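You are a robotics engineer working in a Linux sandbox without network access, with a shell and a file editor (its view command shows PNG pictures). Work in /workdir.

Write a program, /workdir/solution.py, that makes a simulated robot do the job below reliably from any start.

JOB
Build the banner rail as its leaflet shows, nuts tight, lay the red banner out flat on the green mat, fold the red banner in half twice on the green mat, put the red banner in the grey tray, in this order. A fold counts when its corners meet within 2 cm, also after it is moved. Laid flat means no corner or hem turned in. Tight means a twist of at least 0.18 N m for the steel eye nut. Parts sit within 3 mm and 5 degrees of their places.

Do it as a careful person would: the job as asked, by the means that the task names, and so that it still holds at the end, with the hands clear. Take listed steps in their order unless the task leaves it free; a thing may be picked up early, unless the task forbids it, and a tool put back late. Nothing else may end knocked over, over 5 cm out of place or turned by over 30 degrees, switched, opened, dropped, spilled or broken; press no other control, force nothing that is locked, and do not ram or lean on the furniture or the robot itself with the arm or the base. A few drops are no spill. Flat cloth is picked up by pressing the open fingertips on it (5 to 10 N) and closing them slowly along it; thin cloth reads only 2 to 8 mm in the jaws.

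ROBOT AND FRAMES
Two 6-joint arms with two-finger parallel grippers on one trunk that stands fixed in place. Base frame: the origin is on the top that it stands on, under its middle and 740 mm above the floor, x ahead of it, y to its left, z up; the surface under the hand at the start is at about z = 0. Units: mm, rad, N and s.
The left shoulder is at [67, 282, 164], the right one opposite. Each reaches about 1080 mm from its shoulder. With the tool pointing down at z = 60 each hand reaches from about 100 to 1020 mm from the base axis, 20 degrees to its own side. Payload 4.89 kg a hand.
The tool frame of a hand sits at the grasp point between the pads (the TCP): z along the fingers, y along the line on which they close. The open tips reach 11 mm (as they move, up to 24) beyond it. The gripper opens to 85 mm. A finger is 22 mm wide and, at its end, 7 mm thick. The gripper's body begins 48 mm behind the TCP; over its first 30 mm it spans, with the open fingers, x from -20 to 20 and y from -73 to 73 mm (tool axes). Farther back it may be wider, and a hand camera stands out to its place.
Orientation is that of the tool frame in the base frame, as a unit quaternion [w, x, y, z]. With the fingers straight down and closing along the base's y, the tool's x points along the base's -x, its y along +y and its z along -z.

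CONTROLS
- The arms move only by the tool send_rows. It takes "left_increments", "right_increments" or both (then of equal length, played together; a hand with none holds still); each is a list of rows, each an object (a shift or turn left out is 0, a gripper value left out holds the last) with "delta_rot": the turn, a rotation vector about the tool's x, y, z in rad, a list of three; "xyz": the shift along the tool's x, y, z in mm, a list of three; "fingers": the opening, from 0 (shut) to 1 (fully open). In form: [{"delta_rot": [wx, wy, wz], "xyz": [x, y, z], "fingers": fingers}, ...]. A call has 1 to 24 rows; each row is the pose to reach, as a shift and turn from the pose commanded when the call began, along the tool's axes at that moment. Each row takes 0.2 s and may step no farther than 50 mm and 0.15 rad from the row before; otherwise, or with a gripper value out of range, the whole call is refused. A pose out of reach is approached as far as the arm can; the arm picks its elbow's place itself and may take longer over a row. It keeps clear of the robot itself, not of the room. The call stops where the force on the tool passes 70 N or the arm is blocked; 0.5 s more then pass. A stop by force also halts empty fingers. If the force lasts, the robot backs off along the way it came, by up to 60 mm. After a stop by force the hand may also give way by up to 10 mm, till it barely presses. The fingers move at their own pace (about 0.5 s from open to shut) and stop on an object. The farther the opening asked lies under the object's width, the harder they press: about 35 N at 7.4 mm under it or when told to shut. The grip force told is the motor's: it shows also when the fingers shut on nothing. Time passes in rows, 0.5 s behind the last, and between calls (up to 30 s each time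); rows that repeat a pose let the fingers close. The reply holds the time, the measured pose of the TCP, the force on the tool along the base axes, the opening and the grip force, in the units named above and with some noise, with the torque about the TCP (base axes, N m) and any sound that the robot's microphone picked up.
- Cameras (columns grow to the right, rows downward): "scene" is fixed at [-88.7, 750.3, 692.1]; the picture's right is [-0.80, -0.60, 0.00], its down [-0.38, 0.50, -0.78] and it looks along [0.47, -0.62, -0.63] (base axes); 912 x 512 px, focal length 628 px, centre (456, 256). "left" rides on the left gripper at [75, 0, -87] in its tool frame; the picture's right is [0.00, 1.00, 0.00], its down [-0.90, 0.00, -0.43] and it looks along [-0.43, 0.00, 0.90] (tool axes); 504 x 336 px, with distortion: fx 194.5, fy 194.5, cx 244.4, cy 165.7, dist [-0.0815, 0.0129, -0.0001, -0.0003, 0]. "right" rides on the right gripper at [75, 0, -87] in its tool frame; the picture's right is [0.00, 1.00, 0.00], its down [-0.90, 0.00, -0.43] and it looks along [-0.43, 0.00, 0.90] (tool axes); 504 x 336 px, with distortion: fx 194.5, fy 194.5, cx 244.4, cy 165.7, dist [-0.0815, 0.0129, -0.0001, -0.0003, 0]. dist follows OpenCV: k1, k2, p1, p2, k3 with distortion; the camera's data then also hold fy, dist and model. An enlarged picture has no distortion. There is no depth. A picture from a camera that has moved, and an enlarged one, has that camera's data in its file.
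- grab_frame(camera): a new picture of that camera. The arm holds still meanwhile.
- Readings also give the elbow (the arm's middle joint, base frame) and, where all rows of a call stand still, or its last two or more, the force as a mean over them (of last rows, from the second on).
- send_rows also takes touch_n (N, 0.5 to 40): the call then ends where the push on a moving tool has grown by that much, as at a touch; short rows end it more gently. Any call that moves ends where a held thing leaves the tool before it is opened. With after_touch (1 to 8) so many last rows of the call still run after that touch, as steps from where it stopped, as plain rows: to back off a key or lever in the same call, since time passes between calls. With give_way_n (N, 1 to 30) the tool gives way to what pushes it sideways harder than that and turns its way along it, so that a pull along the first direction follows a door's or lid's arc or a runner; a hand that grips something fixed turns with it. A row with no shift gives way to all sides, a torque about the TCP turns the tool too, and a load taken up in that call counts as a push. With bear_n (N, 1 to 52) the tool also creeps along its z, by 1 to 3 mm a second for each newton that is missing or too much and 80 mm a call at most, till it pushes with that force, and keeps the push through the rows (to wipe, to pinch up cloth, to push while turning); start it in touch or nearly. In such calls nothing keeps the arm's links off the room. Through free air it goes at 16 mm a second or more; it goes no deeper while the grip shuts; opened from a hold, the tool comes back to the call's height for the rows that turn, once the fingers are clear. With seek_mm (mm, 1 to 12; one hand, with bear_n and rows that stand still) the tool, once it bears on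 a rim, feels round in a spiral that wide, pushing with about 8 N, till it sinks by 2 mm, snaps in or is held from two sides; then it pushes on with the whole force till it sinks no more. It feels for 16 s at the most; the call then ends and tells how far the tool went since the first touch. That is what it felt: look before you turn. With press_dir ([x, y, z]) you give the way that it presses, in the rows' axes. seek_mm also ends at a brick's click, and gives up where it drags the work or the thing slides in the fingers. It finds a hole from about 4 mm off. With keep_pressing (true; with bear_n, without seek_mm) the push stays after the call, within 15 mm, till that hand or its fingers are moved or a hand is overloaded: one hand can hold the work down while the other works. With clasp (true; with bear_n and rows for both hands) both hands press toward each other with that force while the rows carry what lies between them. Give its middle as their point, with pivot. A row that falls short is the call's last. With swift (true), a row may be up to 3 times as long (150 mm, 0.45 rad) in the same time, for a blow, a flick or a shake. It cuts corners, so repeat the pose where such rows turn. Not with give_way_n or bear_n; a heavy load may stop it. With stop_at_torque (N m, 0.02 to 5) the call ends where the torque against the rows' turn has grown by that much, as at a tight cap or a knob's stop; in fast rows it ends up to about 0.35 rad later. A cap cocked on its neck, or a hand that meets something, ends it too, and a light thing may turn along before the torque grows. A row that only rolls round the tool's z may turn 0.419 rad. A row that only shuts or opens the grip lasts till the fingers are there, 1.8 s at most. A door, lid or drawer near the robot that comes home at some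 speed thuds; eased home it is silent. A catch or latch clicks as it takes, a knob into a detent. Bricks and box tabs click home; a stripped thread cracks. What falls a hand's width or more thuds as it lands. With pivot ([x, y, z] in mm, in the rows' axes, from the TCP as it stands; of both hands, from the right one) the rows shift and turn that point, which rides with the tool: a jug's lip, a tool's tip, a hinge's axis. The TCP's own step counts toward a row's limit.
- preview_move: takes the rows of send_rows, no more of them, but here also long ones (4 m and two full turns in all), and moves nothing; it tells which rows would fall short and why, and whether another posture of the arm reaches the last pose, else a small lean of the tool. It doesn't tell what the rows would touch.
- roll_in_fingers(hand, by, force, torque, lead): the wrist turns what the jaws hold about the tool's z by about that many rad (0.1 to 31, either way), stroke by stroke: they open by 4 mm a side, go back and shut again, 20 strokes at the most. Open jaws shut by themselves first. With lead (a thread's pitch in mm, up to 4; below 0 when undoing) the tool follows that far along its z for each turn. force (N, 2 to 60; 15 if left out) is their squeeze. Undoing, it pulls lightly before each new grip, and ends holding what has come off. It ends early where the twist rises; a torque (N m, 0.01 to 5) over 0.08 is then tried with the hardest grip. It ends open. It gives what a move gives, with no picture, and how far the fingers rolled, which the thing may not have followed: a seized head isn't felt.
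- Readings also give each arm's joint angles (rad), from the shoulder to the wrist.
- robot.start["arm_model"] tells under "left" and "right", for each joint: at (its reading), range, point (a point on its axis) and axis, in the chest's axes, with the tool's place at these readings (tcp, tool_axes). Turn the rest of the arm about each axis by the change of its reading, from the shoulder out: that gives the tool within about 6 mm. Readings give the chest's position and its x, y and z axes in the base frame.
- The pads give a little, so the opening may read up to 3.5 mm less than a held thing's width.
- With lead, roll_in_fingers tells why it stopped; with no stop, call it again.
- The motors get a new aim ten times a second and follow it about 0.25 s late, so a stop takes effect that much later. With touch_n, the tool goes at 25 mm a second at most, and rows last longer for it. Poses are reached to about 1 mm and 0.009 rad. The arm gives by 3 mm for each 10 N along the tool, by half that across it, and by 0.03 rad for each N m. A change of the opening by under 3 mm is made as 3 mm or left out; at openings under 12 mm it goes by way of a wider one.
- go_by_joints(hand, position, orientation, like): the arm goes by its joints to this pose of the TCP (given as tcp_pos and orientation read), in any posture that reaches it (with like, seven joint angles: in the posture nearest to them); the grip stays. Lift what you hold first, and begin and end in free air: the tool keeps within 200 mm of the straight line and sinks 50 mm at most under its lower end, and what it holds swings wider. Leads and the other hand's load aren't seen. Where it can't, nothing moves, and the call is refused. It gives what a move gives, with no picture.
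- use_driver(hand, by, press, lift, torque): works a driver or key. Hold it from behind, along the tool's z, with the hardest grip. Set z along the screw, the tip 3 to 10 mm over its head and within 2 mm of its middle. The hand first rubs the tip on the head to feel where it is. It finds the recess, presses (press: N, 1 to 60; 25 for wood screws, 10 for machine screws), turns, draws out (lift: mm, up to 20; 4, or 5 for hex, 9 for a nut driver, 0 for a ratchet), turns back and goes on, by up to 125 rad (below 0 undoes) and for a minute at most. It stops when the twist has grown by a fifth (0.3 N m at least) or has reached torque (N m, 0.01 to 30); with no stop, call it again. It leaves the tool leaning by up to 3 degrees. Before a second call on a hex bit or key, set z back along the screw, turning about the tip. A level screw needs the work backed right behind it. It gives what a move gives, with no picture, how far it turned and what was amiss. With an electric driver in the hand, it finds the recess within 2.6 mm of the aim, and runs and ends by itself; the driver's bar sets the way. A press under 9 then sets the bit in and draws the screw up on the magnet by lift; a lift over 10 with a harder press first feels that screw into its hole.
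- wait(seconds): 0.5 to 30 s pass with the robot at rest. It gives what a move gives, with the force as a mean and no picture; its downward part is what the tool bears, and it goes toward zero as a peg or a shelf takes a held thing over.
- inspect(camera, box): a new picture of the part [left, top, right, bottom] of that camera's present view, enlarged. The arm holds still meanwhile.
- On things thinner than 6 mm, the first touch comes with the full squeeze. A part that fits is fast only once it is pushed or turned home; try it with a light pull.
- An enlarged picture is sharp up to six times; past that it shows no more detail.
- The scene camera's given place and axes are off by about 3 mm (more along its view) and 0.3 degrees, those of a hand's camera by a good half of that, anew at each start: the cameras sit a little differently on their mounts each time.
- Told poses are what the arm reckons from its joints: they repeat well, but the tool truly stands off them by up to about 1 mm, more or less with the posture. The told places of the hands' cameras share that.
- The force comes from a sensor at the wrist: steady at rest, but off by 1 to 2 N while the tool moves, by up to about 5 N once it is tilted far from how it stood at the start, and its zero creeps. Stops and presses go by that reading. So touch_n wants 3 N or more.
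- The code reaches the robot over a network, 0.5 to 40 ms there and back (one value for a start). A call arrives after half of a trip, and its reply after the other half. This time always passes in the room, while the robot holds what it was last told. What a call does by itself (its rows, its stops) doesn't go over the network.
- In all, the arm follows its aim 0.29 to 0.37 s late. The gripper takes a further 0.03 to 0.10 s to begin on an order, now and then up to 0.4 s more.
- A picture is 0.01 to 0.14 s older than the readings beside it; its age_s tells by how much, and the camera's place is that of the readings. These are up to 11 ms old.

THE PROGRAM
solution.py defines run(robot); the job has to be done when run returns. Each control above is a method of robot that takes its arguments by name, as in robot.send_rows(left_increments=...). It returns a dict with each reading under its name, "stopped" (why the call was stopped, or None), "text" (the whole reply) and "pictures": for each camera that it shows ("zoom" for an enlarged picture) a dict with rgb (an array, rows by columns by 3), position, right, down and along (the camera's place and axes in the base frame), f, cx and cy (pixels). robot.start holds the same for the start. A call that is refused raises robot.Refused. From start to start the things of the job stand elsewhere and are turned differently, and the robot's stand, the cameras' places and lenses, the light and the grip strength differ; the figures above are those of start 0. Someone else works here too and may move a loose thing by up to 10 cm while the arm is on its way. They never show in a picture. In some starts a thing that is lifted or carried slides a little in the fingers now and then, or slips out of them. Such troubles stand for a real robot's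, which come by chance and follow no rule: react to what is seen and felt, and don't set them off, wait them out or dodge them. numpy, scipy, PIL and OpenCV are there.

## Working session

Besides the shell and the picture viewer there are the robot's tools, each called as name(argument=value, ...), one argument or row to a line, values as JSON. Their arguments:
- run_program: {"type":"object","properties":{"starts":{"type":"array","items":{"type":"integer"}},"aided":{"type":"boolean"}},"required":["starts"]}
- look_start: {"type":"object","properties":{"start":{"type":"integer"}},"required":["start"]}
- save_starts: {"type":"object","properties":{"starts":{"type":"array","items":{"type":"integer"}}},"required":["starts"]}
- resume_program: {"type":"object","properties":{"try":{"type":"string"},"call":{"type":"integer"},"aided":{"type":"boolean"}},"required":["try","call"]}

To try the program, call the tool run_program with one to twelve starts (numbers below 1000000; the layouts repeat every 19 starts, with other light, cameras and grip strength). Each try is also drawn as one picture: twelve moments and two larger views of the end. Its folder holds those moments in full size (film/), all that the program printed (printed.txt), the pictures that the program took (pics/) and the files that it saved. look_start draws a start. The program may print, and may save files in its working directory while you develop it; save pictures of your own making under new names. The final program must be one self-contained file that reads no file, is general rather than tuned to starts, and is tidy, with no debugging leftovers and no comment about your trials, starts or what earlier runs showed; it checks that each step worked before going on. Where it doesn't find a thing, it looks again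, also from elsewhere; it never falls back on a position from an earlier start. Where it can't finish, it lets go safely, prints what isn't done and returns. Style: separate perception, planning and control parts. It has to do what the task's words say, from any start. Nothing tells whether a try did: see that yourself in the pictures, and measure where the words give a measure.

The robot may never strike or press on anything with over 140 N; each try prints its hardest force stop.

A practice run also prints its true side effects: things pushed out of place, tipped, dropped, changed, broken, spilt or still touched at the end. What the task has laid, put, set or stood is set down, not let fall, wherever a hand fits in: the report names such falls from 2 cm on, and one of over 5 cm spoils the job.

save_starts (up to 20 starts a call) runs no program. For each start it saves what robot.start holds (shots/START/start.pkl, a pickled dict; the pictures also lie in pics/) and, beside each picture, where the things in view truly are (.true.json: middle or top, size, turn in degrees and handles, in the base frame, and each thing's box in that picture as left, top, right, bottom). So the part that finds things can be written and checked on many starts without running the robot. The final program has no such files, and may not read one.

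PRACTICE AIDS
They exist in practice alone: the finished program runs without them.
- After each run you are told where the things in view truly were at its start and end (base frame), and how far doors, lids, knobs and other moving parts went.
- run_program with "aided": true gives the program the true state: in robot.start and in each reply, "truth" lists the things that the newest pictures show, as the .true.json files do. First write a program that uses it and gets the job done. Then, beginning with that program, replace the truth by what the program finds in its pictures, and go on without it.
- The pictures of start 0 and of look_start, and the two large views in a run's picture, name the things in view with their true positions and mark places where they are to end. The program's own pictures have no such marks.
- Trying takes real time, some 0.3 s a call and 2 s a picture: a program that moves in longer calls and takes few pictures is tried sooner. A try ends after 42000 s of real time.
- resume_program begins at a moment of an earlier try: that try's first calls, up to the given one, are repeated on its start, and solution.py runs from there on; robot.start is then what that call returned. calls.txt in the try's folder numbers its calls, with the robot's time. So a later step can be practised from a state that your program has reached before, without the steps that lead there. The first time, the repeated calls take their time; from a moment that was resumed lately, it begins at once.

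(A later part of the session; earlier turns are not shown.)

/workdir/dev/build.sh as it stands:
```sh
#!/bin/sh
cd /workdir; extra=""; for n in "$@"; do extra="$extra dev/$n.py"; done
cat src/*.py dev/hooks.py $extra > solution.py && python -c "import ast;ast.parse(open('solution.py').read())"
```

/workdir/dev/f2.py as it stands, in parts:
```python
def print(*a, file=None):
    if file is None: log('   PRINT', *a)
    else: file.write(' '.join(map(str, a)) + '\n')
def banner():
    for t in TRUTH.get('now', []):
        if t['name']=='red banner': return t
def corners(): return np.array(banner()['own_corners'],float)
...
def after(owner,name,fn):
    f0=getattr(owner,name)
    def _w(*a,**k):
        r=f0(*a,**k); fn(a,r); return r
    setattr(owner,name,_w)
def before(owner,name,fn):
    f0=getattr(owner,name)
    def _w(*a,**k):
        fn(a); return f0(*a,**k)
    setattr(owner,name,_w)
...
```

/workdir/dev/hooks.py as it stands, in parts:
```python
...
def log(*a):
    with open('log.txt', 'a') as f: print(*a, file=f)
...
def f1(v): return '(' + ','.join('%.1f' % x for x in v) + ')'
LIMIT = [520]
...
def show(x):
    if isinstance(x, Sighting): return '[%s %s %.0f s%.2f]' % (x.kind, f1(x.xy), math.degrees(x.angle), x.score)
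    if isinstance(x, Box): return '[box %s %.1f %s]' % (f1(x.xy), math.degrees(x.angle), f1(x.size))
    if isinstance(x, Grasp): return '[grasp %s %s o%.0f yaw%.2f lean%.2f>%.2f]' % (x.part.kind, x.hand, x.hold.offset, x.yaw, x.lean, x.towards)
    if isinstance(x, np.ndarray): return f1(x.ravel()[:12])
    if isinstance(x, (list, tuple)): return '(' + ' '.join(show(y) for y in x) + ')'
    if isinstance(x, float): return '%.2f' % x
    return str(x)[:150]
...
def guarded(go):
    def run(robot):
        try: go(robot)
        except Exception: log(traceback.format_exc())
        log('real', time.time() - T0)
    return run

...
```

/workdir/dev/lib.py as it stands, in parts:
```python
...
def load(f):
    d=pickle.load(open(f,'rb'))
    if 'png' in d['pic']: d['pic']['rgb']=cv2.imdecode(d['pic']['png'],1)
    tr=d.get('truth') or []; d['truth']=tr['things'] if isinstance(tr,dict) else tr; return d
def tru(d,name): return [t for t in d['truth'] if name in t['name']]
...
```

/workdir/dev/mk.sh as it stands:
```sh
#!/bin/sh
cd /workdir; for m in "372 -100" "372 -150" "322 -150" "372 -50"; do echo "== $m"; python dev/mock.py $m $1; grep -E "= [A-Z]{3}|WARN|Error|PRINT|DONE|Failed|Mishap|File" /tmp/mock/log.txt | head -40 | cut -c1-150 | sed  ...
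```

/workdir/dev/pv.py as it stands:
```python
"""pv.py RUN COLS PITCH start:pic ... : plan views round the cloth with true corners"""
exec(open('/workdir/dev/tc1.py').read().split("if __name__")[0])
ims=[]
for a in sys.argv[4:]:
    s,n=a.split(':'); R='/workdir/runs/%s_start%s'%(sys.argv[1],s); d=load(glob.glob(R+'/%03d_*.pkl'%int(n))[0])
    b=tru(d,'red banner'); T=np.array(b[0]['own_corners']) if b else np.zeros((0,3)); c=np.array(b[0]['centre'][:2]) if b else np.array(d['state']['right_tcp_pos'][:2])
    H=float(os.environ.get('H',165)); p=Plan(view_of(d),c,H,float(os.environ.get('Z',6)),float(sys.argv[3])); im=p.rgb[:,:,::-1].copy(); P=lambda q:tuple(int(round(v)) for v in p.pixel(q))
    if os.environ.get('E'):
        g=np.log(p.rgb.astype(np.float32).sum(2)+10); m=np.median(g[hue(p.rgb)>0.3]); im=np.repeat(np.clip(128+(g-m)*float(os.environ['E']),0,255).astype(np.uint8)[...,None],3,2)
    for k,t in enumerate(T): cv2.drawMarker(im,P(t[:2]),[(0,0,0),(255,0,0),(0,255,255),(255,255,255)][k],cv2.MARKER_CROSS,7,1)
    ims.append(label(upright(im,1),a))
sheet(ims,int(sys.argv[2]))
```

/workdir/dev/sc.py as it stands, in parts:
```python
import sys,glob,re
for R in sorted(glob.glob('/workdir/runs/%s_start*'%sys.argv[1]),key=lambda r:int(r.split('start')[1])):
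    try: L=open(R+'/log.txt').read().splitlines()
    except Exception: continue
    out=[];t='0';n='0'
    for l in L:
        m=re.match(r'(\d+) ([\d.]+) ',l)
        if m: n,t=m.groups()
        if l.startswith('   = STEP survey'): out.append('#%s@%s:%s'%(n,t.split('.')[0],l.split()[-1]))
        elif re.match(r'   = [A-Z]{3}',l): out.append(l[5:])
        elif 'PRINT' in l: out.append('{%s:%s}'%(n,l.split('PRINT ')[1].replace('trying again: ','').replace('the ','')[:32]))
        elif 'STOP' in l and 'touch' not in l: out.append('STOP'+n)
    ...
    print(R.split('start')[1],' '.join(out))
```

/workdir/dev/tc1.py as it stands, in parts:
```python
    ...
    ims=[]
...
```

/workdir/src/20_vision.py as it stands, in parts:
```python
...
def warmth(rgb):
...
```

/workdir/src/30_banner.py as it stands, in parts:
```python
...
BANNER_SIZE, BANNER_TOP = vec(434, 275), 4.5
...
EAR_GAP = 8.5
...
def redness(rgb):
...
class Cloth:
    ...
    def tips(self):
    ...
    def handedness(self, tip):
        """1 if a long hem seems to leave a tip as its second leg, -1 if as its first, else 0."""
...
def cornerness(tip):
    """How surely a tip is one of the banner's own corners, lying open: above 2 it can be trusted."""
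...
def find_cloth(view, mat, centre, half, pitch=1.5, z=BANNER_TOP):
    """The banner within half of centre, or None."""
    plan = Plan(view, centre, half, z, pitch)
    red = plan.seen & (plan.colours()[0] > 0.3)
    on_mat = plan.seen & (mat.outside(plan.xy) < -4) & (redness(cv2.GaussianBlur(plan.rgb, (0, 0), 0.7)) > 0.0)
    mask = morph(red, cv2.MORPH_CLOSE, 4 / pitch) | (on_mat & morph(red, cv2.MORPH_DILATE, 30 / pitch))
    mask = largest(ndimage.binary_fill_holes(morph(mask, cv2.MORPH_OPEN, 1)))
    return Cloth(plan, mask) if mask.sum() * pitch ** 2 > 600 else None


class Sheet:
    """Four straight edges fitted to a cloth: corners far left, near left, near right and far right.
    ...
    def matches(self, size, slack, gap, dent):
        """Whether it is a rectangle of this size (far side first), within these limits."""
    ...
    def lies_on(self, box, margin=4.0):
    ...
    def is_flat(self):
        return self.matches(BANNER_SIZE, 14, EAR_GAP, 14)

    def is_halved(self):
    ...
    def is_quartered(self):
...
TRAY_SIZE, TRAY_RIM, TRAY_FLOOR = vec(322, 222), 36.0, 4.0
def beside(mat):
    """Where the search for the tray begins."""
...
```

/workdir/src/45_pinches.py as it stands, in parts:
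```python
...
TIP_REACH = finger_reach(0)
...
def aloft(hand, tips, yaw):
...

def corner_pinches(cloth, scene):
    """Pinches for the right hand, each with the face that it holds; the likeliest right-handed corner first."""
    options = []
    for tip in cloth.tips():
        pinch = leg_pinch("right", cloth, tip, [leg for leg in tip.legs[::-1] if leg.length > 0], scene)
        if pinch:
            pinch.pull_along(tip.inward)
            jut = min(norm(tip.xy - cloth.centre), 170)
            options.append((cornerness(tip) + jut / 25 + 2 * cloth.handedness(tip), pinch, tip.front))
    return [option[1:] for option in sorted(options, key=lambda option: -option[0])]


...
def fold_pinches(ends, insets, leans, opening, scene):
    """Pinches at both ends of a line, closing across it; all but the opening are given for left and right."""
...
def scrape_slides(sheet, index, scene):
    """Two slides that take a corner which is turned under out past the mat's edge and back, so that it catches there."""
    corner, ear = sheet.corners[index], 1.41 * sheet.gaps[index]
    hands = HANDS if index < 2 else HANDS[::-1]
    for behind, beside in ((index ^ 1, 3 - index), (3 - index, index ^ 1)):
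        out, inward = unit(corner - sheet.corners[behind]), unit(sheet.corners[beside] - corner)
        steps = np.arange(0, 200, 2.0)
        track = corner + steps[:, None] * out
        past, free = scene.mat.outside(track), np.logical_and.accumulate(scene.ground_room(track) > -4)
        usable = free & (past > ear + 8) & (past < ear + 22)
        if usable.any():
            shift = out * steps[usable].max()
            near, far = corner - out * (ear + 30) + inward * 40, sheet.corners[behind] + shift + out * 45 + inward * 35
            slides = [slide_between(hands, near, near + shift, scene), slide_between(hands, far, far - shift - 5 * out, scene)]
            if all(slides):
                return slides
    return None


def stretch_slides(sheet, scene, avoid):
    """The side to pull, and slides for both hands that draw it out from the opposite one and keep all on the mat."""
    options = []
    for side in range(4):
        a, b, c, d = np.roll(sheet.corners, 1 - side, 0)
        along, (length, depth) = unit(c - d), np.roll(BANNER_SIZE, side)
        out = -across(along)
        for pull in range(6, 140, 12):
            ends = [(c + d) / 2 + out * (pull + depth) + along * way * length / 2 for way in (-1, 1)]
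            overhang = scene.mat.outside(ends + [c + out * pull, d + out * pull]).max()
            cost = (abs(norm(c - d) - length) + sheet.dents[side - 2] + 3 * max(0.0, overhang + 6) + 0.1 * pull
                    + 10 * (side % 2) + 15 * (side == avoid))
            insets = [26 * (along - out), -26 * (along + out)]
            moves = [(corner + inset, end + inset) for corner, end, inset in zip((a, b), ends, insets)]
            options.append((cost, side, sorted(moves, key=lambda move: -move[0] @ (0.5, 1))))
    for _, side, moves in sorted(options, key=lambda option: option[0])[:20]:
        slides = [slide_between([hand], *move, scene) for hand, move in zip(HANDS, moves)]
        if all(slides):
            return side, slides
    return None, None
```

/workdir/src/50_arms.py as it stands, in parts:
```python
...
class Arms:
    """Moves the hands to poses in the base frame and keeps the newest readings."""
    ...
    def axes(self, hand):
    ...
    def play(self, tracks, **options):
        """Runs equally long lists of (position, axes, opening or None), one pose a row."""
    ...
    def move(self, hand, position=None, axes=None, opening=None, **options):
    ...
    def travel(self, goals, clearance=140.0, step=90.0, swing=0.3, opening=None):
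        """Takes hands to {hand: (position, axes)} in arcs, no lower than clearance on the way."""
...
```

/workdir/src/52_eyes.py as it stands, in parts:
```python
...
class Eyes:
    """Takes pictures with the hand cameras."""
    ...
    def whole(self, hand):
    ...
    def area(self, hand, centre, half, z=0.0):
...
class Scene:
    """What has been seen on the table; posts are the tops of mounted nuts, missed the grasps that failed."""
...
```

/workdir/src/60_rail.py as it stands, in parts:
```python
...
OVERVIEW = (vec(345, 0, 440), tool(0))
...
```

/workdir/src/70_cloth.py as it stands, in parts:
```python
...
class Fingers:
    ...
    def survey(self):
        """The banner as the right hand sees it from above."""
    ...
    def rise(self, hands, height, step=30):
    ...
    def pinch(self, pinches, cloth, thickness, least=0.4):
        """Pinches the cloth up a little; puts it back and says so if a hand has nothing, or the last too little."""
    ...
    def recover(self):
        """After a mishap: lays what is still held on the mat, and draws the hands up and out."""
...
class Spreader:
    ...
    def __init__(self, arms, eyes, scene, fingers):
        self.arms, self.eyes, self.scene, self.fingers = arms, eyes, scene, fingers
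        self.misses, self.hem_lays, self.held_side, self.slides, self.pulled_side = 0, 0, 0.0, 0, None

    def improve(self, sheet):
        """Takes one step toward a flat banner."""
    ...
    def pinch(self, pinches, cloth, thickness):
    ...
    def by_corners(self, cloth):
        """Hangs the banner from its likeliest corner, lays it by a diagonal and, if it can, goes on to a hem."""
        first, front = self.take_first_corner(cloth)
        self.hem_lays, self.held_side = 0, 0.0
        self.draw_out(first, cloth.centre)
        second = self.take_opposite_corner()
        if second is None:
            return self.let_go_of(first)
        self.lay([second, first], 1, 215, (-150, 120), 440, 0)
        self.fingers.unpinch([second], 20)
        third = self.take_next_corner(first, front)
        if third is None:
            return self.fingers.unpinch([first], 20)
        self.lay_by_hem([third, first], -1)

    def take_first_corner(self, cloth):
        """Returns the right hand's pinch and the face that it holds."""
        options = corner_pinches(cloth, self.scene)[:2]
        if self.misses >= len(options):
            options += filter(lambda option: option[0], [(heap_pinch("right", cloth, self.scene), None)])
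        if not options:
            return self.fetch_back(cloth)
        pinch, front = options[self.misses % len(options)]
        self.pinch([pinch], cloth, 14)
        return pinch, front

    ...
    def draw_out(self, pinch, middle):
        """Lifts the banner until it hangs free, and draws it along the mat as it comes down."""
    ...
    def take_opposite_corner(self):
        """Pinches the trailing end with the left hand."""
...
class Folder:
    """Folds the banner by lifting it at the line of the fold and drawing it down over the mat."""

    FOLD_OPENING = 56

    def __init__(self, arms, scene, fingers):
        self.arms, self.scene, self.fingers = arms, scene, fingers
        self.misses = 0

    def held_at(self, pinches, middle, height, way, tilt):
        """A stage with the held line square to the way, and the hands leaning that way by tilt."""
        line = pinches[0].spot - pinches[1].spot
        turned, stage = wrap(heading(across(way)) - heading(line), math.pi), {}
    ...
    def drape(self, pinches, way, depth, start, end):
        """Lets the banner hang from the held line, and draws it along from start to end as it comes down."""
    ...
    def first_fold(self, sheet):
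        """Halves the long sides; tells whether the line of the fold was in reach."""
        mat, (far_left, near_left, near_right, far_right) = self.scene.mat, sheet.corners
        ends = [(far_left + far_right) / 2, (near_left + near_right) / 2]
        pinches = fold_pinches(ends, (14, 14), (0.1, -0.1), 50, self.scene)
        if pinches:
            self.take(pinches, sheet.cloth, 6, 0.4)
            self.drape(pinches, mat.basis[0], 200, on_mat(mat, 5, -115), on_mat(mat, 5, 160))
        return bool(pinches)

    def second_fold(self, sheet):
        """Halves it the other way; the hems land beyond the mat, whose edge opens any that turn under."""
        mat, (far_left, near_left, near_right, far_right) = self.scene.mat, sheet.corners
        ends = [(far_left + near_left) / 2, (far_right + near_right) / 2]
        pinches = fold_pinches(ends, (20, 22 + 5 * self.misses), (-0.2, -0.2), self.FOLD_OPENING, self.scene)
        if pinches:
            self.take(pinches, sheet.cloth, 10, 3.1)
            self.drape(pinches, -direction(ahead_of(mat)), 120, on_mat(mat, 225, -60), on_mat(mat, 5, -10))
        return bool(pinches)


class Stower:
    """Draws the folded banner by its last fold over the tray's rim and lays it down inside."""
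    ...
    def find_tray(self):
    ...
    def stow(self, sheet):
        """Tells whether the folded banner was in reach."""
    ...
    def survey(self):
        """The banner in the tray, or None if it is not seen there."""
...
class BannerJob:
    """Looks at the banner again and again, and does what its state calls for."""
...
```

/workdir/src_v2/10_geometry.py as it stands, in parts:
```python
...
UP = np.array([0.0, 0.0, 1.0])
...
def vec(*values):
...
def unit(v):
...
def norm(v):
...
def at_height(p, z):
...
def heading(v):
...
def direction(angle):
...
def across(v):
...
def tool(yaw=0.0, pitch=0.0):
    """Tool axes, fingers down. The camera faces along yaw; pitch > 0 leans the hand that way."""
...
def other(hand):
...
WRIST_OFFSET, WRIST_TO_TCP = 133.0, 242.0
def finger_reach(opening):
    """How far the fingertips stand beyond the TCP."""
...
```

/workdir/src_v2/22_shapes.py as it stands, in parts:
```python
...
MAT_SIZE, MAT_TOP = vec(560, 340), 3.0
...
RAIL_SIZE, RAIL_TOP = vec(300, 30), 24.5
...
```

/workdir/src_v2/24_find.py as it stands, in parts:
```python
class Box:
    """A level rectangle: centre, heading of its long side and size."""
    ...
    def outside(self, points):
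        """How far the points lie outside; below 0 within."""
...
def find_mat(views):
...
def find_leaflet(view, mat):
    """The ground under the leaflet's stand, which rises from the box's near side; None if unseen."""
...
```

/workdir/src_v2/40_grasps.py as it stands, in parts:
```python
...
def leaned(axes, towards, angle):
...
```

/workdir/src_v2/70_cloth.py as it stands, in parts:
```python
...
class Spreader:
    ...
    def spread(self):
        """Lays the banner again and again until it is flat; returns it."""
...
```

```bash
cd /workdir && python dev/sc.py 028 | cut -c1-420; for s in 11 5 0 16 4 14; do echo "== $s"; grep -E "rise<pinch|= (COR|OPP|NOOPP|NXT|NONXT)" runs/028_start$s/log.txt | sed -E 's/.*rise<pinch +//; s/F\([^)]*\) T[^ ]+ j[^ ]+ //g; s/\([^)]*\) //g; s/   = //' | tr '\n' ' ' | cut -c1-400; echo; done
```

```text
0 VAR40/56,20 #5@3:0.23/o0.24 COR OPP NXT0 #40@64:0.95/o0.93 HEM+1 #52@86:0.98/o0.97 SCR #63@104:0.96/o0.96 SCR #74@120:0.99/o0.98 FLAT #85@145:0.52/P8 FOLD2 {94:fingers did not get all layers o} #98@167:0.50/P10 FOLD2 {107:fingers did not get all layers o} #111@191:0.48/P12 COR OPP NONXT #138@238:0.30/P35 COR !!145 SystemError: dev time limit real 4171
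3 VAR40/56,10 #5@4:0.25/o0.25 COR OPP NXT0 #40@66:0.99/o0.98 FLAT #51@86:0.50/P26 COR OPP NONXT #77@129:0.29/P21 COR NOOPP #89@150:0.29/P28 COR OPP NONXT #118@202:0.62/o0.61 COR OPP NXT0 !!147 SystemError: dev time limit real 4392
4 VAR76/56,10 #5@3:0.32/o0.33 COR OPP STOP34 NXT0 #51@76:0.97/o0.96 SCR #62@93:0.96/o0.94 STR #70@104:1.02/o1.00 FLAT #81@129:0.53/P12 FOLD2 #91@150:0.28/S32 COR OPP NONXT #118@196:0.34/P65 COR NOOPP #131@217:0.23/o0.23 COR NOOPP #143@240:0.22/o0.20 COR !!150 SystemError: dev time limit real 3817
5 VAR76/56,20 #5@3:0.21/o0.21 COR OPP NONXT #35@51:0.51/o0.52 HEM+1 #50@77:0.59/o0.59 COR OPP NXT0 #87@140:0.48/o0.48 COR OPP NONXT #115@188:0.39/o0.38 COR STOP122 {122:banner slipped out of right hand} #125@201:0.33/o0.32 COR OPP NONXT !!153 SystemError: dev time limit real 4038
6 VAR56/56,10 #5@3:0.23/o0.23 COR OPP NXT0 #41@64:0.99/o0.99 SCR #52@82:0.99/o0.99 SCR #63@96:1.00/o1.00 STR #71@108:1.02/o1.00 FLAT #82@128:0.52/P11 FOLD2 #92@152:0.26/S16 COR OPP NXT0 #128@212:0.65/o0.65 HEM+1 #141@235:1.00/o1.00 SCR !!152 SystemError: dev time limit real 3717
8 VAR76/56,20 #8@5:0.24/o0.25 COR OPP NXT0 #53@78:0.95/o0.95 SCR #64@96:0.96/o0.97 STR STOP69 #72@108:1.00/o0.99 STR #79@118:1.00/o1.00 FLAT #90@144:0.51/P8 COR OPP NONXT #116@188:0.35/o0.35 COR OPP NXT0 !!152 SystemError: dev time limit real 4445
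11 VAR40/80,14 #5@4:0.21/o0.21 COR NOOPP #17@25:0.26/o0.24 COR NOOPP #29@48:0.22/o0.21 COR NOOPP #41@68:0.22/o0.21 COR NOOPP #53@89:0.22/o0.20 COR NOOPP #65@110:0.20/o0.19 COR OPP NONXT #91@151:0.53/o0.53 COR OPP NXT0 #127@212:0.97/o0.96 HEM+1 #140@233:0.99/o0.97 SCR !!152 SystemError: dev time limit real 3938
12 VAR76/56,20 #5@3:0.23/o0.23 COR OPP NXT0 #41@61:1.00/o0.98 FLAT #52@83:0.52/P10 FOLD2 #62@105:0.27/S35 COR OPP NONXT #87@148:0.64/o0.63 COR OPP NONXT #115@192:0.60/o0.59 COR OPP NXT0 !!150 SystemError: dev time limit real 4051
13 VAR40/80,14 #5@3:0.24/o0.24 COR OPP NXT0 #40@64:1.03/o1.00 FLAT #51@90:0.52/P7 FOLD2 {60:fingers did not get all layers o} #64@110:0.49/P10 COR OPP NONXT #91@156:0.62/o0.60 COR OPP NXT0 #127@218:1.00/o0.97 STR #134@229:1.02/o0.99 FLAT !!145 SystemError: dev time limit real 3767
14 VAR76/80,14 #5@3:0.31/o0.31 COR OPP NXT0 #40@63:0.96/o0.96 HEM+1 #52@84:0.89/o0.88 HEM-1 #65@107:0.99/o0.98 FLAT #76@127:0.51/P14 COR OPP NONXT #103@172:0.62/o0.60 COR OPP NXT0 #139@233:0.95/o0.93 !!149 SystemError: dev time limit real 4256
16 VAR56/80,14 #5@4:0.22/o0.23 COR OPP NXT0 #42@67:0.99/o0.96 SCR #53@85:1.00/o0.97 STR #61@98:1.02/o1.00 STR #68@107:1.02/o1.00 STR #76@120:1.02/o1.00 FLAT #86@144:0.52/P6 FOLD2 #96@169:0.28/S46 COR NOOPP #108@192:0.27/P23 COR NOOPP #120@216:0.31/P22 COR OPP !!139 SystemError: dev time limit real 3644
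17 VAR56/56,10 #5@3:0.25/o0.25 COR OPP NXT0 #40@63:1.00/o0.97 FLAT #51@84:0.52/P8 COR OPP NONXT #78@130:0.36/P43 COR OPP NXT0 #114@193:1.00/o0.97 FLAT #125@216:0.52/P17 FOLD2 {134:fingers did not get all layers o} #138@241:0.48/P16 COR !!145 SystemError: dev time limit real 4472
== 11
rw3.6  COR NOOPP rw4.0  COR NOOPP rw5.2  COR NOOPP rw3.6  COR NOOPP rw5.2  COR NOOPP rw2.8  COR lw2.4  OPP NONXT rw2.8  COR lw4.0  OPP lw2.8  NXT0 lw2.4 rw2.4  

== 5
rw3.2  COR lw1.6  OPP NONXT lw2.0 rw2.8  rw1.6  COR lw2.4  OPP lw2.4  NXT0 rw2.8  COR lw2.0  OPP NONXT rw1.2  COR rw3.2  COR lw2.0  OPP NONXT 

== 0
rw2.4  COR lw2.4  OPP lw2.4  NXT0 lw2.4 rw2.8  lw2.4 rw2.4  lw4.0 rw2.4  lw4.0 rw2.4  lw6.0 rw2.4  lw6.0 rw2.4  rw2.8  COR lw5.2  OPP NONXT rw2.4  COR 

== 16
rw2.4  COR lw0.8  OPP lw2.4  NXT0 lw2.8 rw2.4  lw3.6 rw4.4  rw2.8  COR NOOPP rw4.0  COR NOOPP rw2.4  COR lw2.4  OPP 

== 4
rw2.4  COR lw1.6  OPP lw0.0 STOP the held thing left the tool; the commanded p lw0.0  lw2.4  NXT0 lw2.4 rw2.7  lw4.1 rw4.1  rw3.2  COR lw3.2  OPP NONXT rw3.5  COR NOOPP rw2.7  COR NOOPP rw4.1  COR 

== 14
rw2.4  COR lw2.8  OPP lw2.0  NXT0 lw2.4 rw2.8  lw2.8 rw2.4  lw2.4 rw2.4  rw2.4  COR lw2.8  OPP NONXT rw2.4  COR lw3.2  OPP lw1.6  NXT0 lw2.8 rw2.8  
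```

```bash
cd /workdir && grep -E "= pinch|C survey|C look|C pinched|let_go|= tips" runs/028_start11/log.txt | head -36 | cut -c1-170; ls runs/028_start11 | head -30 | tr '\n' ' '; H=230 python dev/pv.py 028 3 1.5 11:3 11:6 11:9 11:12 11:15 11:18
```

```text
   C survey (323,-252,4) (410,-221,4) (537,-193,4) (370,-95,33) open 0.21 top 75.0
   = pinch [r (344.3,-125.3) in69 yaw-0.36]
   C pinched True (327,-253,4) (410,-223,4) (553,-177,2) (368,-90,31) open 0.22 top 80.0
   C look (348,-193,4) (339,-191,4) (410,-120,13) (356,-326,73) open 0.17 top 108.0
   = tips (412.6,-124.4) k0.8 d231 (446.0,-219.5) k0.4 d160 (335.1,-219.5) k-0.2 d144
16 22.7 let_go_of<by_corners  r(368.6,-340.0,42.0) F(-0.1,-0.3,0.4) T0.01 j-1.42 w43.6 
   C survey (350,-192,4) (340,-189,4) (412,-121,10) (315,-331,4) open 0.24 top 64.0
   = pinch [r (417.2,-161.8) in-55 yaw-2.54]
   C pinched True (353,-197,4) (370,-188,4) (434,-164,14) (314,-328,4) open 0.22 top 66.0
   C look (435,-261,4) (393,-285,42) (363,-346,56) (416,-198,4) open 0.2 top 93.0
   = tips (320.0,-219.5) k0.9 d148 (462.7,-219.5) k-0.4 d168 (366.3,-134.2) k-3.0 d218
28 46.1 let_go_of<by_corners  r(368.3,-339.5,42.3) F(0.2,-0.4,0.4) T0.00 j-1.07 w44.0 
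   C survey (434,-261,4) (404,-284,19) (369,-358,4) (416,-198,4) open 0.21 top 68.0
   = pinch [r (364.3,-341.2) in119 yaw0.51]
   C pinched True (435,-260,4) (392,-291,26) (351,-326,28) (415,-199,4) open 0.2 top 72.0
   C look (434,-316,4) (398,-318,53) (366,-343,71) (429,-197,13) open 0.19 top 111.0
   = tips (472.2,-219.5) k-0.3 d174 (429.6,-158.0) k-1.9 d204 (330.0,-219.5) k-2.6 d145
40 66.2 let_go_of<by_corners  r(369.0,-339.5,41.7) F(-0.1,-0.7,0.2) T0.02 j-0.92 w44.4 
   C survey (436,-318,4) (411,-319,6) (365,-341,27) (429,-196,12) open 0.21 top 58.0
   = pinch [r (361.4,-350.1) in110 yaw0.35]
   C pinched True (429,-326,4) (407,-322,28) (362,-326,34) (428,-195,12) open 0.18 top 79.0
   C look (415,-351,13) (411,-294,43) (374,-334,78) (410,-184,22) open 0.18 top 119.0
   = tips (456.2,-219.5) k0.4 d165 (383.8,-143.3) k-1.0 d210 (435.8,-153.1) k-2.5 d211 (321.1,-218.0) k-2.6 d149
52 87.9 let_go_of<by_corners  r(369.3,-339.3,42.2) F(0.0,-0.8,0.3) T-0.02 j-1.04 w43.6 
   C survey (436,-364,4) (407,-276,13) (366,-343,32) (407,-180,17) open 0.2 top 72.0
   = pinch [r (370.8,-361.6) in114 yaw0.42]
   C pinched True (422,-363,18) (405,-292,16) (359,-343,39) (406,-181,18) open 0.19 top 83.0
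   C look (428,-349,57) (401,-288,34) (365,-343,80) (437,-189,7) open 0.17 top 120.0
   = tips (437.9,-137.7) k0.9 d225 (382.7,-132.3) k0.8 d220 (444.6,-219.5) k0.4 d159 (325.6,-219.5) k-1.3 d146
64 108.2 let_go_of<by_corners  r(369.2,-339.5,41.8) F(-0.1,-0.7,0.4) T0.00 j-0.89 w44.0 
   C survey (405,-367,4) (392,-280,19) (371,-362,23) (436,-190,6) open 0.19 top 71.0
   = pinch [r (365.9,-350.7) in114 yaw0.42]
   C pinched True (400,-373,4) (392,-273,17) (365,-327,27) (436,-190,6) open 0.18 top 76.0
   C look (340,4,16) (448,-13,23) (376,-334,74) (393,-229,4) open 0.33 top 121.0
   = tips (458.7,-4.8) k1.5 d354 (339.6,8.3) k1.3 d357 (277.7,-40.9) k0.6 d321 (421.9,-219.4) k-1.2 d149 (328.0,-219.6) k-1.4 d146 (442.5,-172.9) k-2.0 d196 (297.6,-96.2)
   = pinch [l (444.5,-43.2) in-98 yaw-0.14]
001___init__.pkl 002___init__.pkl 003_go.pkl 004_survey.pkl 005_expect_unmoved.pkl 006_look_from_left.pkl 007_survey.pkl 008_expect_unmoved.pkl 009_look_from_left.pkl 010_survey.pkl 011_expect_unmoved.pkl 012_look_from_left.pkl 013_survey.pkl 014_expect_unmoved.pkl 015_look_from_left.pkl 016_survey.pkl 017_expect_unmoved.pkl 018_look_from_left.pkl 019_survey.pkl 020_expect_unmoved.pkl 021_look_from_left.pkl 022_expect_unmoved.pkl 023_look_from_left.pkl 024_survey.pkl 025_expect_unmoved.pkl 026_look_from_left.pkl 027_expect_unmoved.pkl 028_look_from_left.pkl 029_expect_unmoved.pkl 030_survey.pkl 
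```

View /workdir/view/a.png

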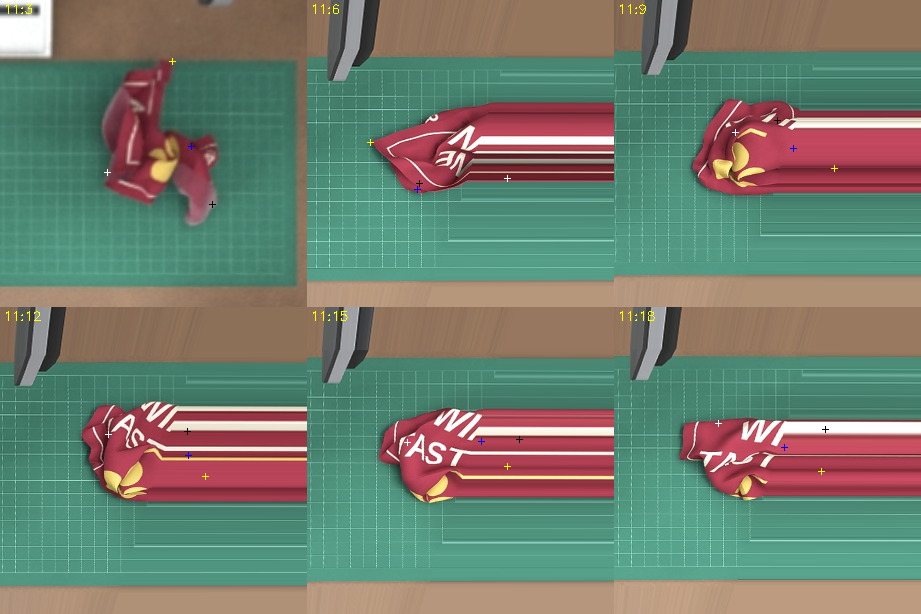

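```bash
cd /workdir && python - <<'EOF'
import re
def sub(f,a,b):
    s=open(f).read(); assert s.count(a)==1,(f,a,s.count(a)); open(f,'w').write(s.replace(a,b))
sub('src/30_banner.py','''    on_mat = plan.seen & (mat.outside(plan.xy) < -4) & (redness(cv2.GaussianBlur(plan.rgb, (0, 0), 0.7)) > 0.0)
''','''    rgb = cv2.GaussianBlur(plan.rgb, (0, 0), 0.7)
    on_mat = plan.seen & (mat.outside(plan.xy) < -4) & ((redness(rgb) > 0.0) | (warmth(rgb) > 0.5))
''')
sub('src/30_banner.py','return self.matches(BANNER_SIZE, 14, EAR_GAP, 14)','return self.matches(BANNER_SIZE, 9, EAR_GAP, 9.5)')
sub('src/45_pinches.py','''def corner_pinches(cloth, scene):
    """Pinches for the right hand, each with the face that it holds; the likeliest right-handed corner first."""''',
'''def corner_pinches(cloth, scene, bunch=None):
    """Pinches for the right hand, each with the face that it holds; the likeliest right-handed corner first.

    Tips near the bunch, a place where a pinch took several layers, come last.
    """''')
sub('src/45_pinches.py','''            options.append((cornerness(tip) + jut / 25 + 2 * cloth.handedness(tip), pinch, tip.front))''',
'''            bunched = bunch is not None and norm(pinch.spot - bunch) < 100
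            options.append((cornerness(tip) + jut / 25 + 2 * cloth.handedness(tip) - 10 * bunched, pinch, tip.front))''')
sub('src/45_pinches.py','''        if all(slides):
            return side, slides
''','''        if all(slides) and wrists_apart(*slides):
            return side, slides
''')
sub('src/45_pinches.py','''def stretch_slides(''','''def wrists_apart(left, right):
    """Whether two hands that slide together keep clear of each other."""
    return all(norm(at_height(left.spot - right.spot + share * (left.shift - right.shift), 0)
                    - (WRIST_TO_TCP + TIP_REACH) * (left.axes[:, 2] - right.axes[:, 2])) > 195 for share in (0, 1))


def stretch_slides(''')
sub('src/70_cloth.py','''self.slides, self.pulled_side = 0, 0, 0.0, 0, None
''','''self.slides = 0, 0, 0.0, 0
        self.pulled_side = self.bunch = None
''')
sub('src/70_cloth.py','''        self.hem_lays, self.held_side = 0, 0.0
        self.draw_out(first, cloth.centre)
        second = self.take_opposite_corner()
        if second is None:
''','''        self.hem_lays, self.held_side, self.bunch = 0, 0.0, None
        self.draw_out(first, cloth.centre)
        second = self.take_opposite_corner()
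        if second is None:
            self.bunch = self.fingers.tips("right")[:2]
''')
sub('src/70_cloth.py','corner_pinches(cloth, self.scene)[:2]','corner_pinches(cloth, self.scene, self.bunch)[:2]')
EOF
grep -n "def reach_margin" -A22 src/*.py | head -60; grep -n "HAND_CORNERS =" -A6 src/*.py; grep -n "def fingertip_corners" -A6 src/*.py; grep -n "def leaned" -A4 src/*.py; grep -n "class Box" -A24 src/*.py
python - <<'EOF'
import pickle,glob
for s in (31,50,69,88,32,51,70,89,36,55,74,93):
    d=pickle.load(open('/workdir/shots/%d/start.pkl'%s,'rb')); print(s,[round(float(v),1) for v in d['pictures']['scene']['position']],d['right_tcp_pos'])
EOF
```

```text
src/40_grasps.py:51:def reach_margin(hand, position, axes):
src/40_grasps.py-52-    """How far a pose lies within the ring round the arm's base in which the wrist can be."""
src/40_grasps.py-53-    radius = norm((position - WRIST_TO_TCP * axes[:, 2])[:2] - ARM_BASE[hand])
src/40_grasps.py-54-    return min(radius - 268.0, 903.0 - radius)
src/40_grasps.py-55-
src/40_grasps.py-56-
src/40_grasps.py-57-class Grasp:
src/40_grasps.py-58-    """A way to take a part: yaw is the hand's heading before it leans by lean toward the heading towards."""
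src/40_grasps.py-59-
src/40_grasps.py-60-    def __init__(self, part, hold, hand, yaw, towards=0.0, lean=0.0):
src/40_grasps.py-61-        self.part, self.hold, self.hand, self.yaw, self.towards, self.lean = part, hold, hand, yaw, towards, lean
src/40_grasps.py-62-        self.axes = leaned(tool(yaw), towards, lean)
src/40_grasps.py-63-        corners = np.vstack([fingertip_corners(hold.opening), fingertip_corners(hold.width)]) @ self.axes.T
src/40_grasps.py-64-        aim = at_height(part.xy + hold.offset * direction(part.angle), part.floor + hold.height)
src/40_grasps.py-65-        back = (part.floor + hold.tips - corners[:, 2].min() - aim[2]) / self.axes[2, 2]
src/40_grasps.py-66-        self.position = aim + self.axes[:, 2] * back
src/40_grasps.py-67-        self.hover = self.position - 55 * self.axes[:, 2]
src/40_grasps.py-68-
src/40_grasps.py-69-    def renewed(self, part):
src/40_grasps.py-70-        """The same grasp for a new sighting of the part."""
src/40_grasps.py-71-        turned = 0.0 if part.kind == "flat spacer" else wrap(part.angle - self.part.angle, math.pi)
src/40_grasps.py-72-        return Grasp(part, self.hold, self.hand, self.yaw + turned, self.towards + turned, self.lean)
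src/40_grasps.py-73-
src/40_grasps.py:6:HAND_CORNERS = np.array([(x, s * y, z) for s in (-1, 1) for x, y, z in (
src/40_grasps.py-7-    (20, 73, -48), (-20, 73, -48), (100, 25, -70), (45, 45, -110), (-45, 45, -110))], float)
src/40_grasps.py-8-
src/40_grasps.py-9-# A way to hold a part: where along it and how high, the hand's turn to it, the width there, the
src/40_grasps.py-10-# opening with which the fingers come down, and how far their tips stay above the floor.
src/40_grasps.py-11-Hold = namedtuple("Hold", "offset height turn width opening tips")
src/40_grasps.py-12-HOLDS = {"strip": [Hold(0, 7, 0, 28, 42, 2)],
src/40_grasps.py:19:def fingertip_corners(opening):
src/40_grasps.py-20-    return np.array([(x, s * (opening / 2 + y), finger_reach(opening))
src/40_grasps.py-21-                     for s in (-1, 1) for x in (-11, 0, 11) for y in (0, 7)], float)
src/40_grasps.py-22-
src/40_grasps.py-23-
src/40_grasps.py-24-def leaflet_clearance(leaflet, position, axes, opening=50.0):
src/40_grasps.py-25-    """How far the hand stays from the leaflet's slope."""
src/40_grasps.py:47:def leaned(axes, towards, angle):
src/40_grasps.py-48-    return turn(at_height(across(direction(towards)), 0) * angle) @ axes
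src/40_grasps.py-49-
src/40_grasps.py-50-
src/40_grasps.py-51-def reach_margin(hand, position, axes):
src/24_find.py:3:class Box:
src/24_find.py-4-    """A level rectangle: centre, heading of its long side and size."""
src/24_find.py-5-
src/24_find.py-6-    def __init__(self, xy, angle, size):
src/24_find.py-7-        self.xy, self.angle, self.size = np.asarray(xy, float), angle, np.asarray(size, float)
src/24_find.py-8-        self.basis = np.array([direction(angle), across(direction(angle))])
src/24_find.py-9-
src/24_find.py-10-    def point(self, along, side=0.0):
src/24_find.py-11-        return self.xy + vec(along, side) @ self.basis
src/24_find.py-12-
src/24_find.py-13-    def local(self, points):
src/24_find.py-14-        return (np.asarray(points, float)[..., :2] - self.xy) @ self.basis.T
src/24_find.py-15-
src/24_find.py-16-    def outside(self, points):
src/24_find.py-17-        """How far the points lie outside; below 0 within."""
src/24_find.py-18-        return (np.abs(self.local(points)) - self.size / 2).max(-1)
src/24_find.py-19-
src/24_find.py-20-
src/24_find.py-21-def box_round(plan, mask):
src/24_find.py-22-    (x, y), size, degrees = cv2.minAreaRect(np.argwhere(mask)[:, ::-1].astype(np.float32))
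src/24_find.py-23-    angle = heading(plan.basis[0]) + math.radians(degrees) + (math.pi / 2 if size[0] < size[1] else 0)
src/24_find.py-24-    return Box(plan.point((x, y)), wrap(angle, math.pi), (vec(max(size), min(size)) + 1) * plan.pitch)
src/24_find.py-25-
src/24_find.py-26-
src/24_find.py-27-def find_mat(views):
31 [-24.7, -98.8, 1263.1] [545.5, -128.6, 320.5]
50 [16.3, -231.4, 1258.2] [544.2, -136.1, 272.2]
69 [-211.7, -301.4, 1545.9] [573.0, -230.4, 318.3]
88 [-9.5, -214.3, 1264.9] [547.0, -125.2, 343.0]
32 [-28.2, -160.5, 1283.9] [547.8, -121.3, 261.7]
51 [-83.2, -119.9, 1292.4] [529.1, -187.3, 252.8]
70 [-98.0, -343.0, 1267.4] [535.5, -167.8, 343.2]
89 [-593.9, 902.7, 883.1] [536.0, -166.5, 347.6]
36 [-100.0, 1206.7, 684.0] [559.7, -39.3, 336.6]
55 [-18.0, 5.7, 1401.2] [559.9, -37.9, 276.7]
74 [-39.9, 862.4, 602.3] [559.9, -46.3, 317.5]
93 [-63.2, -185.9, 1361.7] [602.3, -42.6, 261.5]
```

```bash
cd /workdir && sed -n '/= FOLD2/,/STEP survey/p' runs/028_start12/log.txt | cut -c1-200 | head -24; python - <<'EOF'
exec(open('/workdir/dev/lib.py').read())
d=load(glob.glob('/workdir/runs/028_start12/*survey.pkl')[3]); print(tru(d,'red banner'))
EOF
```

```text
   = FOLD2
   = pinch [l (378.3,3.5) in-1 yaw-1.59] [r (375.3,-171.0) in179 yaw1.55]
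54 85.5 come_down<pinch  l(378.7,22.8,95.0) F(1.4,0.9,0.1) T-0.01 j-1.03 w76.4 r(375.1,-189.3,95.3) F(-0.4,-0.8,0.5) T0.01 j-1.41 w76.4 
55   pic 013_expect_unmoved
56 86.7 come_down<pinch  l(378.6,8.9,29.1) F(0.8,1.8,-0.1) T0.00 j-1.01 w76.4 r(375.5,-176.4,29.0) F(-0.3,-0.6,0.8) T0.00 j-1.37 w76.4 
57 93.9 press<pinch bear_n=7 l(379.0,7.8,30.1) F(0.5,0.7,7.8) T-0.01 j-1.01 w4.0 r(375.2,-176.0,31.9) F(-0.8,-0.5,8.1) T-0.02 j-1.36 w4.0 
58 95.1 rise<pinch  l(378.5,8.5,54.9) F(0.9,1.2,-1.1) T-0.04 j-1.01 w4.0 r(374.5,-176.0,57.4) F(0.1,-0.3,-0.2) T-0.01 j-1.36 w4.0 
   C pinched True (483,-185,4) (279,-193,4) (278,-193,6) (471,-188,10) open 0.38 top 64.0
59 100.1 carry<drape  l(363.8,-69.2,32.0) F(-1.3,0.0,-0.5) T0.08 j-0.81 w4.0 r(369.2,-249.9,35.9) F(0.6,0.2,2.9) T0.04 j-1.55 w4.4 
   C laid (500,-257,4) (480,-273,7) (470,-278,4) (481,-265,14) open 0.26 top 44.0
60 101.9 draw_off<drape  l(328.5,-68.2,97.6) F(-1.3,0.9,-1.0) T0.01 j-0.75 w18.1 r(336.0,-248.6,102.6) F(-0.9,-0.3,-0.9) T0.04 j-1.51 w18.4 
61 104.1 look_over<survey  l(401.0,289.3,279.4) F(1.6,0.2,-0.9) T0.00 j-0.01 w44.1 r(313.0,-340.6,254.2) F(-0.5,0.3,-0.6) T0.00 j-0.20 w44.5 
62 105.5 look_over<survey  l(402.1,289.3,279.3) F(1.3,-0.1,-0.7) T-0.01 j-0.01 w44.1 r(351.9,-150.7,370.2) F(-0.6,-0.4,-0.2) T0.01 j0.40 w44.5 
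63   pic 014_survey
   C survey (499,-258,4) (479,-273,7) (470,-278,4) (482,-265,14) open 0.28 top 29.0
   = STEP survey area 0.27/S35
[{'name': 'red banner', 'centre': [377.0, -87.0, 5.0], 'corners': [[241.0, 26.0, 4.0], [235.0, -192.0, 6.0], [517.0, -190.0, 4.0], [514.0, 25.0, 9.0]], 'top_z': 10.0, 'own_corners': [[517.0, -190.0, 4.0], [241.0, -190.0, 4.0], [235.0, -192.0, 6.0], [509.0, -192.0, 10.0]], 'lies_open': 0.52}]
```

```bash
cd /workdir && python - <<'EOF'
def sub(f,a,b):
    s=open(f).read(); assert s.count(a)==1,(f,a,s.count(a)); open(f,'w').write(s.replace(a,b))
f='src/70_cloth.py'
sub(f,'    FOLD_OPENING = 56\n','    FOLD_OPENING, SKEW, OFFSET = 76, 0, 4\n')
sub(f,'fold_pinches(ends, (14, 14), (0.1, -0.1), 50, self.scene)','fold_pinches(ends, (10, 10), (0.1, -0.1), 50, self.scene)')
sub(f,'self.drape(pinches, mat.basis[0], 200, on_mat(mat, 5, -115), on_mat(mat, 5, 160))','self.drape(pinches, mat.basis[0], 200, on_mat(mat, 5 - self.SKEW / 2, -115), on_mat(mat, 5 + self.SKEW / 2, 160))')
sub(f,'ends = [(far_left + near_left) / 2, (far_right + near_right) / 2]','ends = [(far_left + near_left) / 2, (far_right + near_right) / 2 + self.OFFSET * unit(far_right - near_right)]')
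sub(f,'on_mat(mat, 225, -60), on_mat(mat, 5, -10))','on_mat(mat, 225, -55), on_mat(mat, 5, -55))')
EOF
cat > dev/f3.py <<'EOF'

V={}
def ordered(): return corners()[V['order']]
def logs(tag,out=None):
    if not banner(): return log('   = S',tag,'unseen')
    c=ordered(); out=V.get('out',vec(1,0)); q=(c[:,:2]-c[1,:2])@np.array([out,across(out)]).T
    log('   = SPR %s/S%.0f'%(tag,spread())); log('   rel',tag,*['%s(%.0f,%.0f,z%.0f)'%(n,*q[k],c[k,2]) for n,k in (('Tt',3),('Bt',0),('Bb',1),('Tb',2))])
def closeup(job,xy,yaw=0.0):
    arms,eyes=job.fingers.arms,job.fingers.eyes
    arms.travel({'right':aloft('right',at_height(xy+35*direction(yaw),150),yaw)},140,opening=44); eyes.area('right',xy,70,8)
def square(job,sheet,tag,floor):
    fingers,arms=job.fingers,job.fingers.arms; c=ordered()[:,:2]; m=c.mean(0)
    k=min((k for k in range(4) if sheet.sides[k]>sheet.sides.mean()),key=lambda k:norm((sheet.corners[k]+sheet.corners[k-1])/2-m))
    out=V['out']=-across(unit(sheet.corners[k]-sheet.corners[k-1])); side=across(out); logs(tag)
    closeup(job,m+side*25-out*15)
    for tilt,force,drift in V[tag]:
        c=ordered()[:,:2]; lag=max(c[0]@out,c[1]@out)-c[3]@out; stroke=min(14,lag-6)
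        if stroke<3: break
        w=stroke+12; spot=c[3]+out*(stroke+1-w/2)+side*(18+max(0,(c[0]-c[3])@side))
        yaw=heading(side)+math.pi*(side@(1,0.5)<0); axes=leaned(tool(yaw),heading(-out),tilt)
        low=at_height(spot,floor+20)-finger_reach(w)*axes[:,2]
        arms.travel({'right':(low+60*UP,axes)},110,opening=w); arms.move('right',low,step=30)
        p,r=arms.aim['right']; t0=np.array(arms.state['right_ft_torque'])
        arms.play({'right':[(p,r,None)]*8},bear_n=force); t=np.array(arms.state['right_ft_torque'])-t0; F=arms.force('right')
        log('   sq lag %.0f stroke %.0f tilt %.2f F%d drift %d lever %.1f'%(lag,stroke,tilt,force,drift,-1000*t[:2]@side/max(F[2],1))); logs('pressed')
        p,r=arms.aim['right']
        arms.play({'right':[(p-at_height(out,0)*drift*stroke/2*s,r,w-stroke*s) for s in (1/3,2/3,1,1,1)]},bear_n=force); logs('closed')
        fingers.rise(['right'],40); logs('sq')
    closeup(job,m+side*25-out*15); logs('end')
def _pinched(a,r):
    if V.get('look'): a[0].eyes.whole('right'); a[0].eyes.whole('left')
after(Fingers,'pinch',_pinched)
before(Fingers,'draw_off',lambda a:V.get('out') is not None and logs('laid'))
def go(robot):
    arms=Arms(robot); eyes=Eyes(arms); scene=Scene(); variants(robot)
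    arms.travel({'left':(vec(400,400,330),tool(0)),'right':OVERVIEW},330)
    view=eyes.whole('right'); scene.mat=mat=find_mat([view]); scene.leaflet=arms.leaflet=find_leaflet(view,mat)
    scene.tray=find_tray(view,beside(mat),vec(260,200)); log('mat',show(mat),'tray',show(scene.tray))
    scene.rail=Box(on_mat(mat,0,335),0,RAIL_SIZE); job=BannerJob(arms,eyes,scene); fingers=job.fingers
    while True:
        try:
            sheet=Sheet(fingers.survey(),mat)
            if sheet.lies_on(mat,8) and (sheet.is_flat() or job.spreader.slides>=2 and sheet.matches(BANNER_SIZE,14,EAR_GAP,14)): break
            job.spreader.improve(sheet)
        except Mishap as e: print(e); fingers.recover()
    V['order']=[int(np.linalg.norm(corners()[:,:2]-q,axis=1).argmin()) for q in sheet.corners] if banner() else [0,1,2,3]
    job.folder.first_fold(sheet)
    for attempt in range(3):
        sheet=Sheet(fingers.survey(),mat); log('   = HAL%d'%sheet.is_halved())
        if banner(): c=ordered(); log('   e far',f1(c[3]-c[0]),'near',f1(c[2]-c[1]),'Bmid',f1((c[0]+c[1])/2),'Tmid',f1((c[2]+c[3])/2))
        if not attempt: closeup(job,sheet.corners[3]+(-25,25)); closeup(job,sheet.corners[2]+(25,25))
        V['look']=1
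        try: job.folder.second_fold(sheet); break
        except Mishap as e: print(e); fingers.recover()
    V['look']=0; sheet=Sheet(fingers.survey(),mat); log('   = QUA%d'%sheet.is_quartered())
    if banner(): square(job,sheet,'mat',MAT_TOP)
    sheet=Sheet(fingers.survey(),mat); V['look']=1
    job.stower.stow(sheet); sheet=Sheet(job.stower.survey(),scene.tray); log('   = QUA%d'%sheet.is_quartered())
    if banner(): square(job,sheet,'tray',TRAY_FLOOR)
    job.stower.survey(); log('DONE')
LIMIT[0]=235
run=guarded(go)
EOF
cat > dev/v2.py <<'EOF'
KEYS=[(545.5,320.5),(544.2,272.2),(573.0,318.3),(547.0,343.0),(547.8,261.7),(529.1,252.8),(535.5,343.2),(536.0,347.6),(559.7,336.6),(559.9,276.7),(559.9,317.5),(602.3,261.5)]
def variants(robot):
    p=robot.start['right_tcp_pos']; i=int(np.argmin([abs(a-p[0])+abs(b-p[2]) for a,b in KEYS])); k,L=i%4,i//4
    Folder.SKEW=(0,20,35,50)[k]; Folder.OFFSET=(3,7)[(k+L)%2]; Folder.FOLD_OPENING=(76,76,66)[i%3]
    Stower.GRIP=((56,10),(56,0),(80,14),(40,0))[(k+L)%4]
    Q=[(0.06,20,-1),(0.11,10,-1),(0.11,20,0),(0.06,10,0)]; j=(k+2*L+L//2)%4
    V['mat']=[Q[j],Q[(j+1)%4]]; V['tray']=[Q[(j+2)%4],Q[(j+3)%4]]
    log('   = VAR%d:sk%d/o%d/w%d/%d,%d'%(i,Folder.SKEW,Folder.OFFSET,Folder.FOLD_OPENING,*Stower.GRIP))
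EOF
dev/build.sh f2 f3 v2 && dev/mk.sh
```

```text
== 372 -100
VAR9:sk20/o7/w76/40,0| 0.17|COR|OPP|NONXT| 0.32|COR|OPP|NXT0| 1.00|SCR| 0.91|STR| 1.00|FLAT|   WARN {'near': (85, 1, [508, 147, 160, 299, 39, 158])}| 0.50|HAL1|FOLD2| 0.25|QUA1| 0.25|STOW|END/S-1|QUA1|END/S-1|DONE|
== 372 -150
VAR9:sk20/o7/w76/40,0| 0.17|COR|OPP|NONXT| 0.32|COR|OPP|NXT0| 1.00|SCR| 0.91|STR| 1.00|FLAT|   WARN {'near': (79, 1, [507, 96, 160, 303, -9, 158])}| 0.50|HAL1|FOLD2| 0.25|QUA1| 0.25|STOW|END/S-1|QUA1|END/S-1|DONE|
== 322 -150
VAR9:sk20/o7/w76/40,0| 0.17|COR|OPP|NONXT| 0.32|COR|OPP|NXT0| 1.00|SCR| 0.91|STR| 1.00|FLAT|   WARN {'near': (74, 1, [457, 96, 160, 256, -8, 158])}| 0.50|HAL1|FOLD2|   WARN {'near': (104, 2, [279, -113, 47, 293, -291, 51])}|   WARN {'near': (108, 0, [282, -109, 141, 292, -291, 141])}| 0.25|QUA1| 0.25|STOW|END/S-1|QUA1|END/S-1|DONE|
== 372 -50
VAR9:sk20/o7/w76/40,0| 0.17|COR|OPP|NONXT| 0.32|COR|OPP|NXT0| 1.00|SCR| 0.91|STR| 1.00|FLAT|   WARN {'near': (89, 1, [508, 197, 159, 296, 88, 158])}| 0.50|HAL1|FOLD2| 0.25|QUA1| 0.25|STOW|END/S-1|QUA1|END/S-1|DONE|
```

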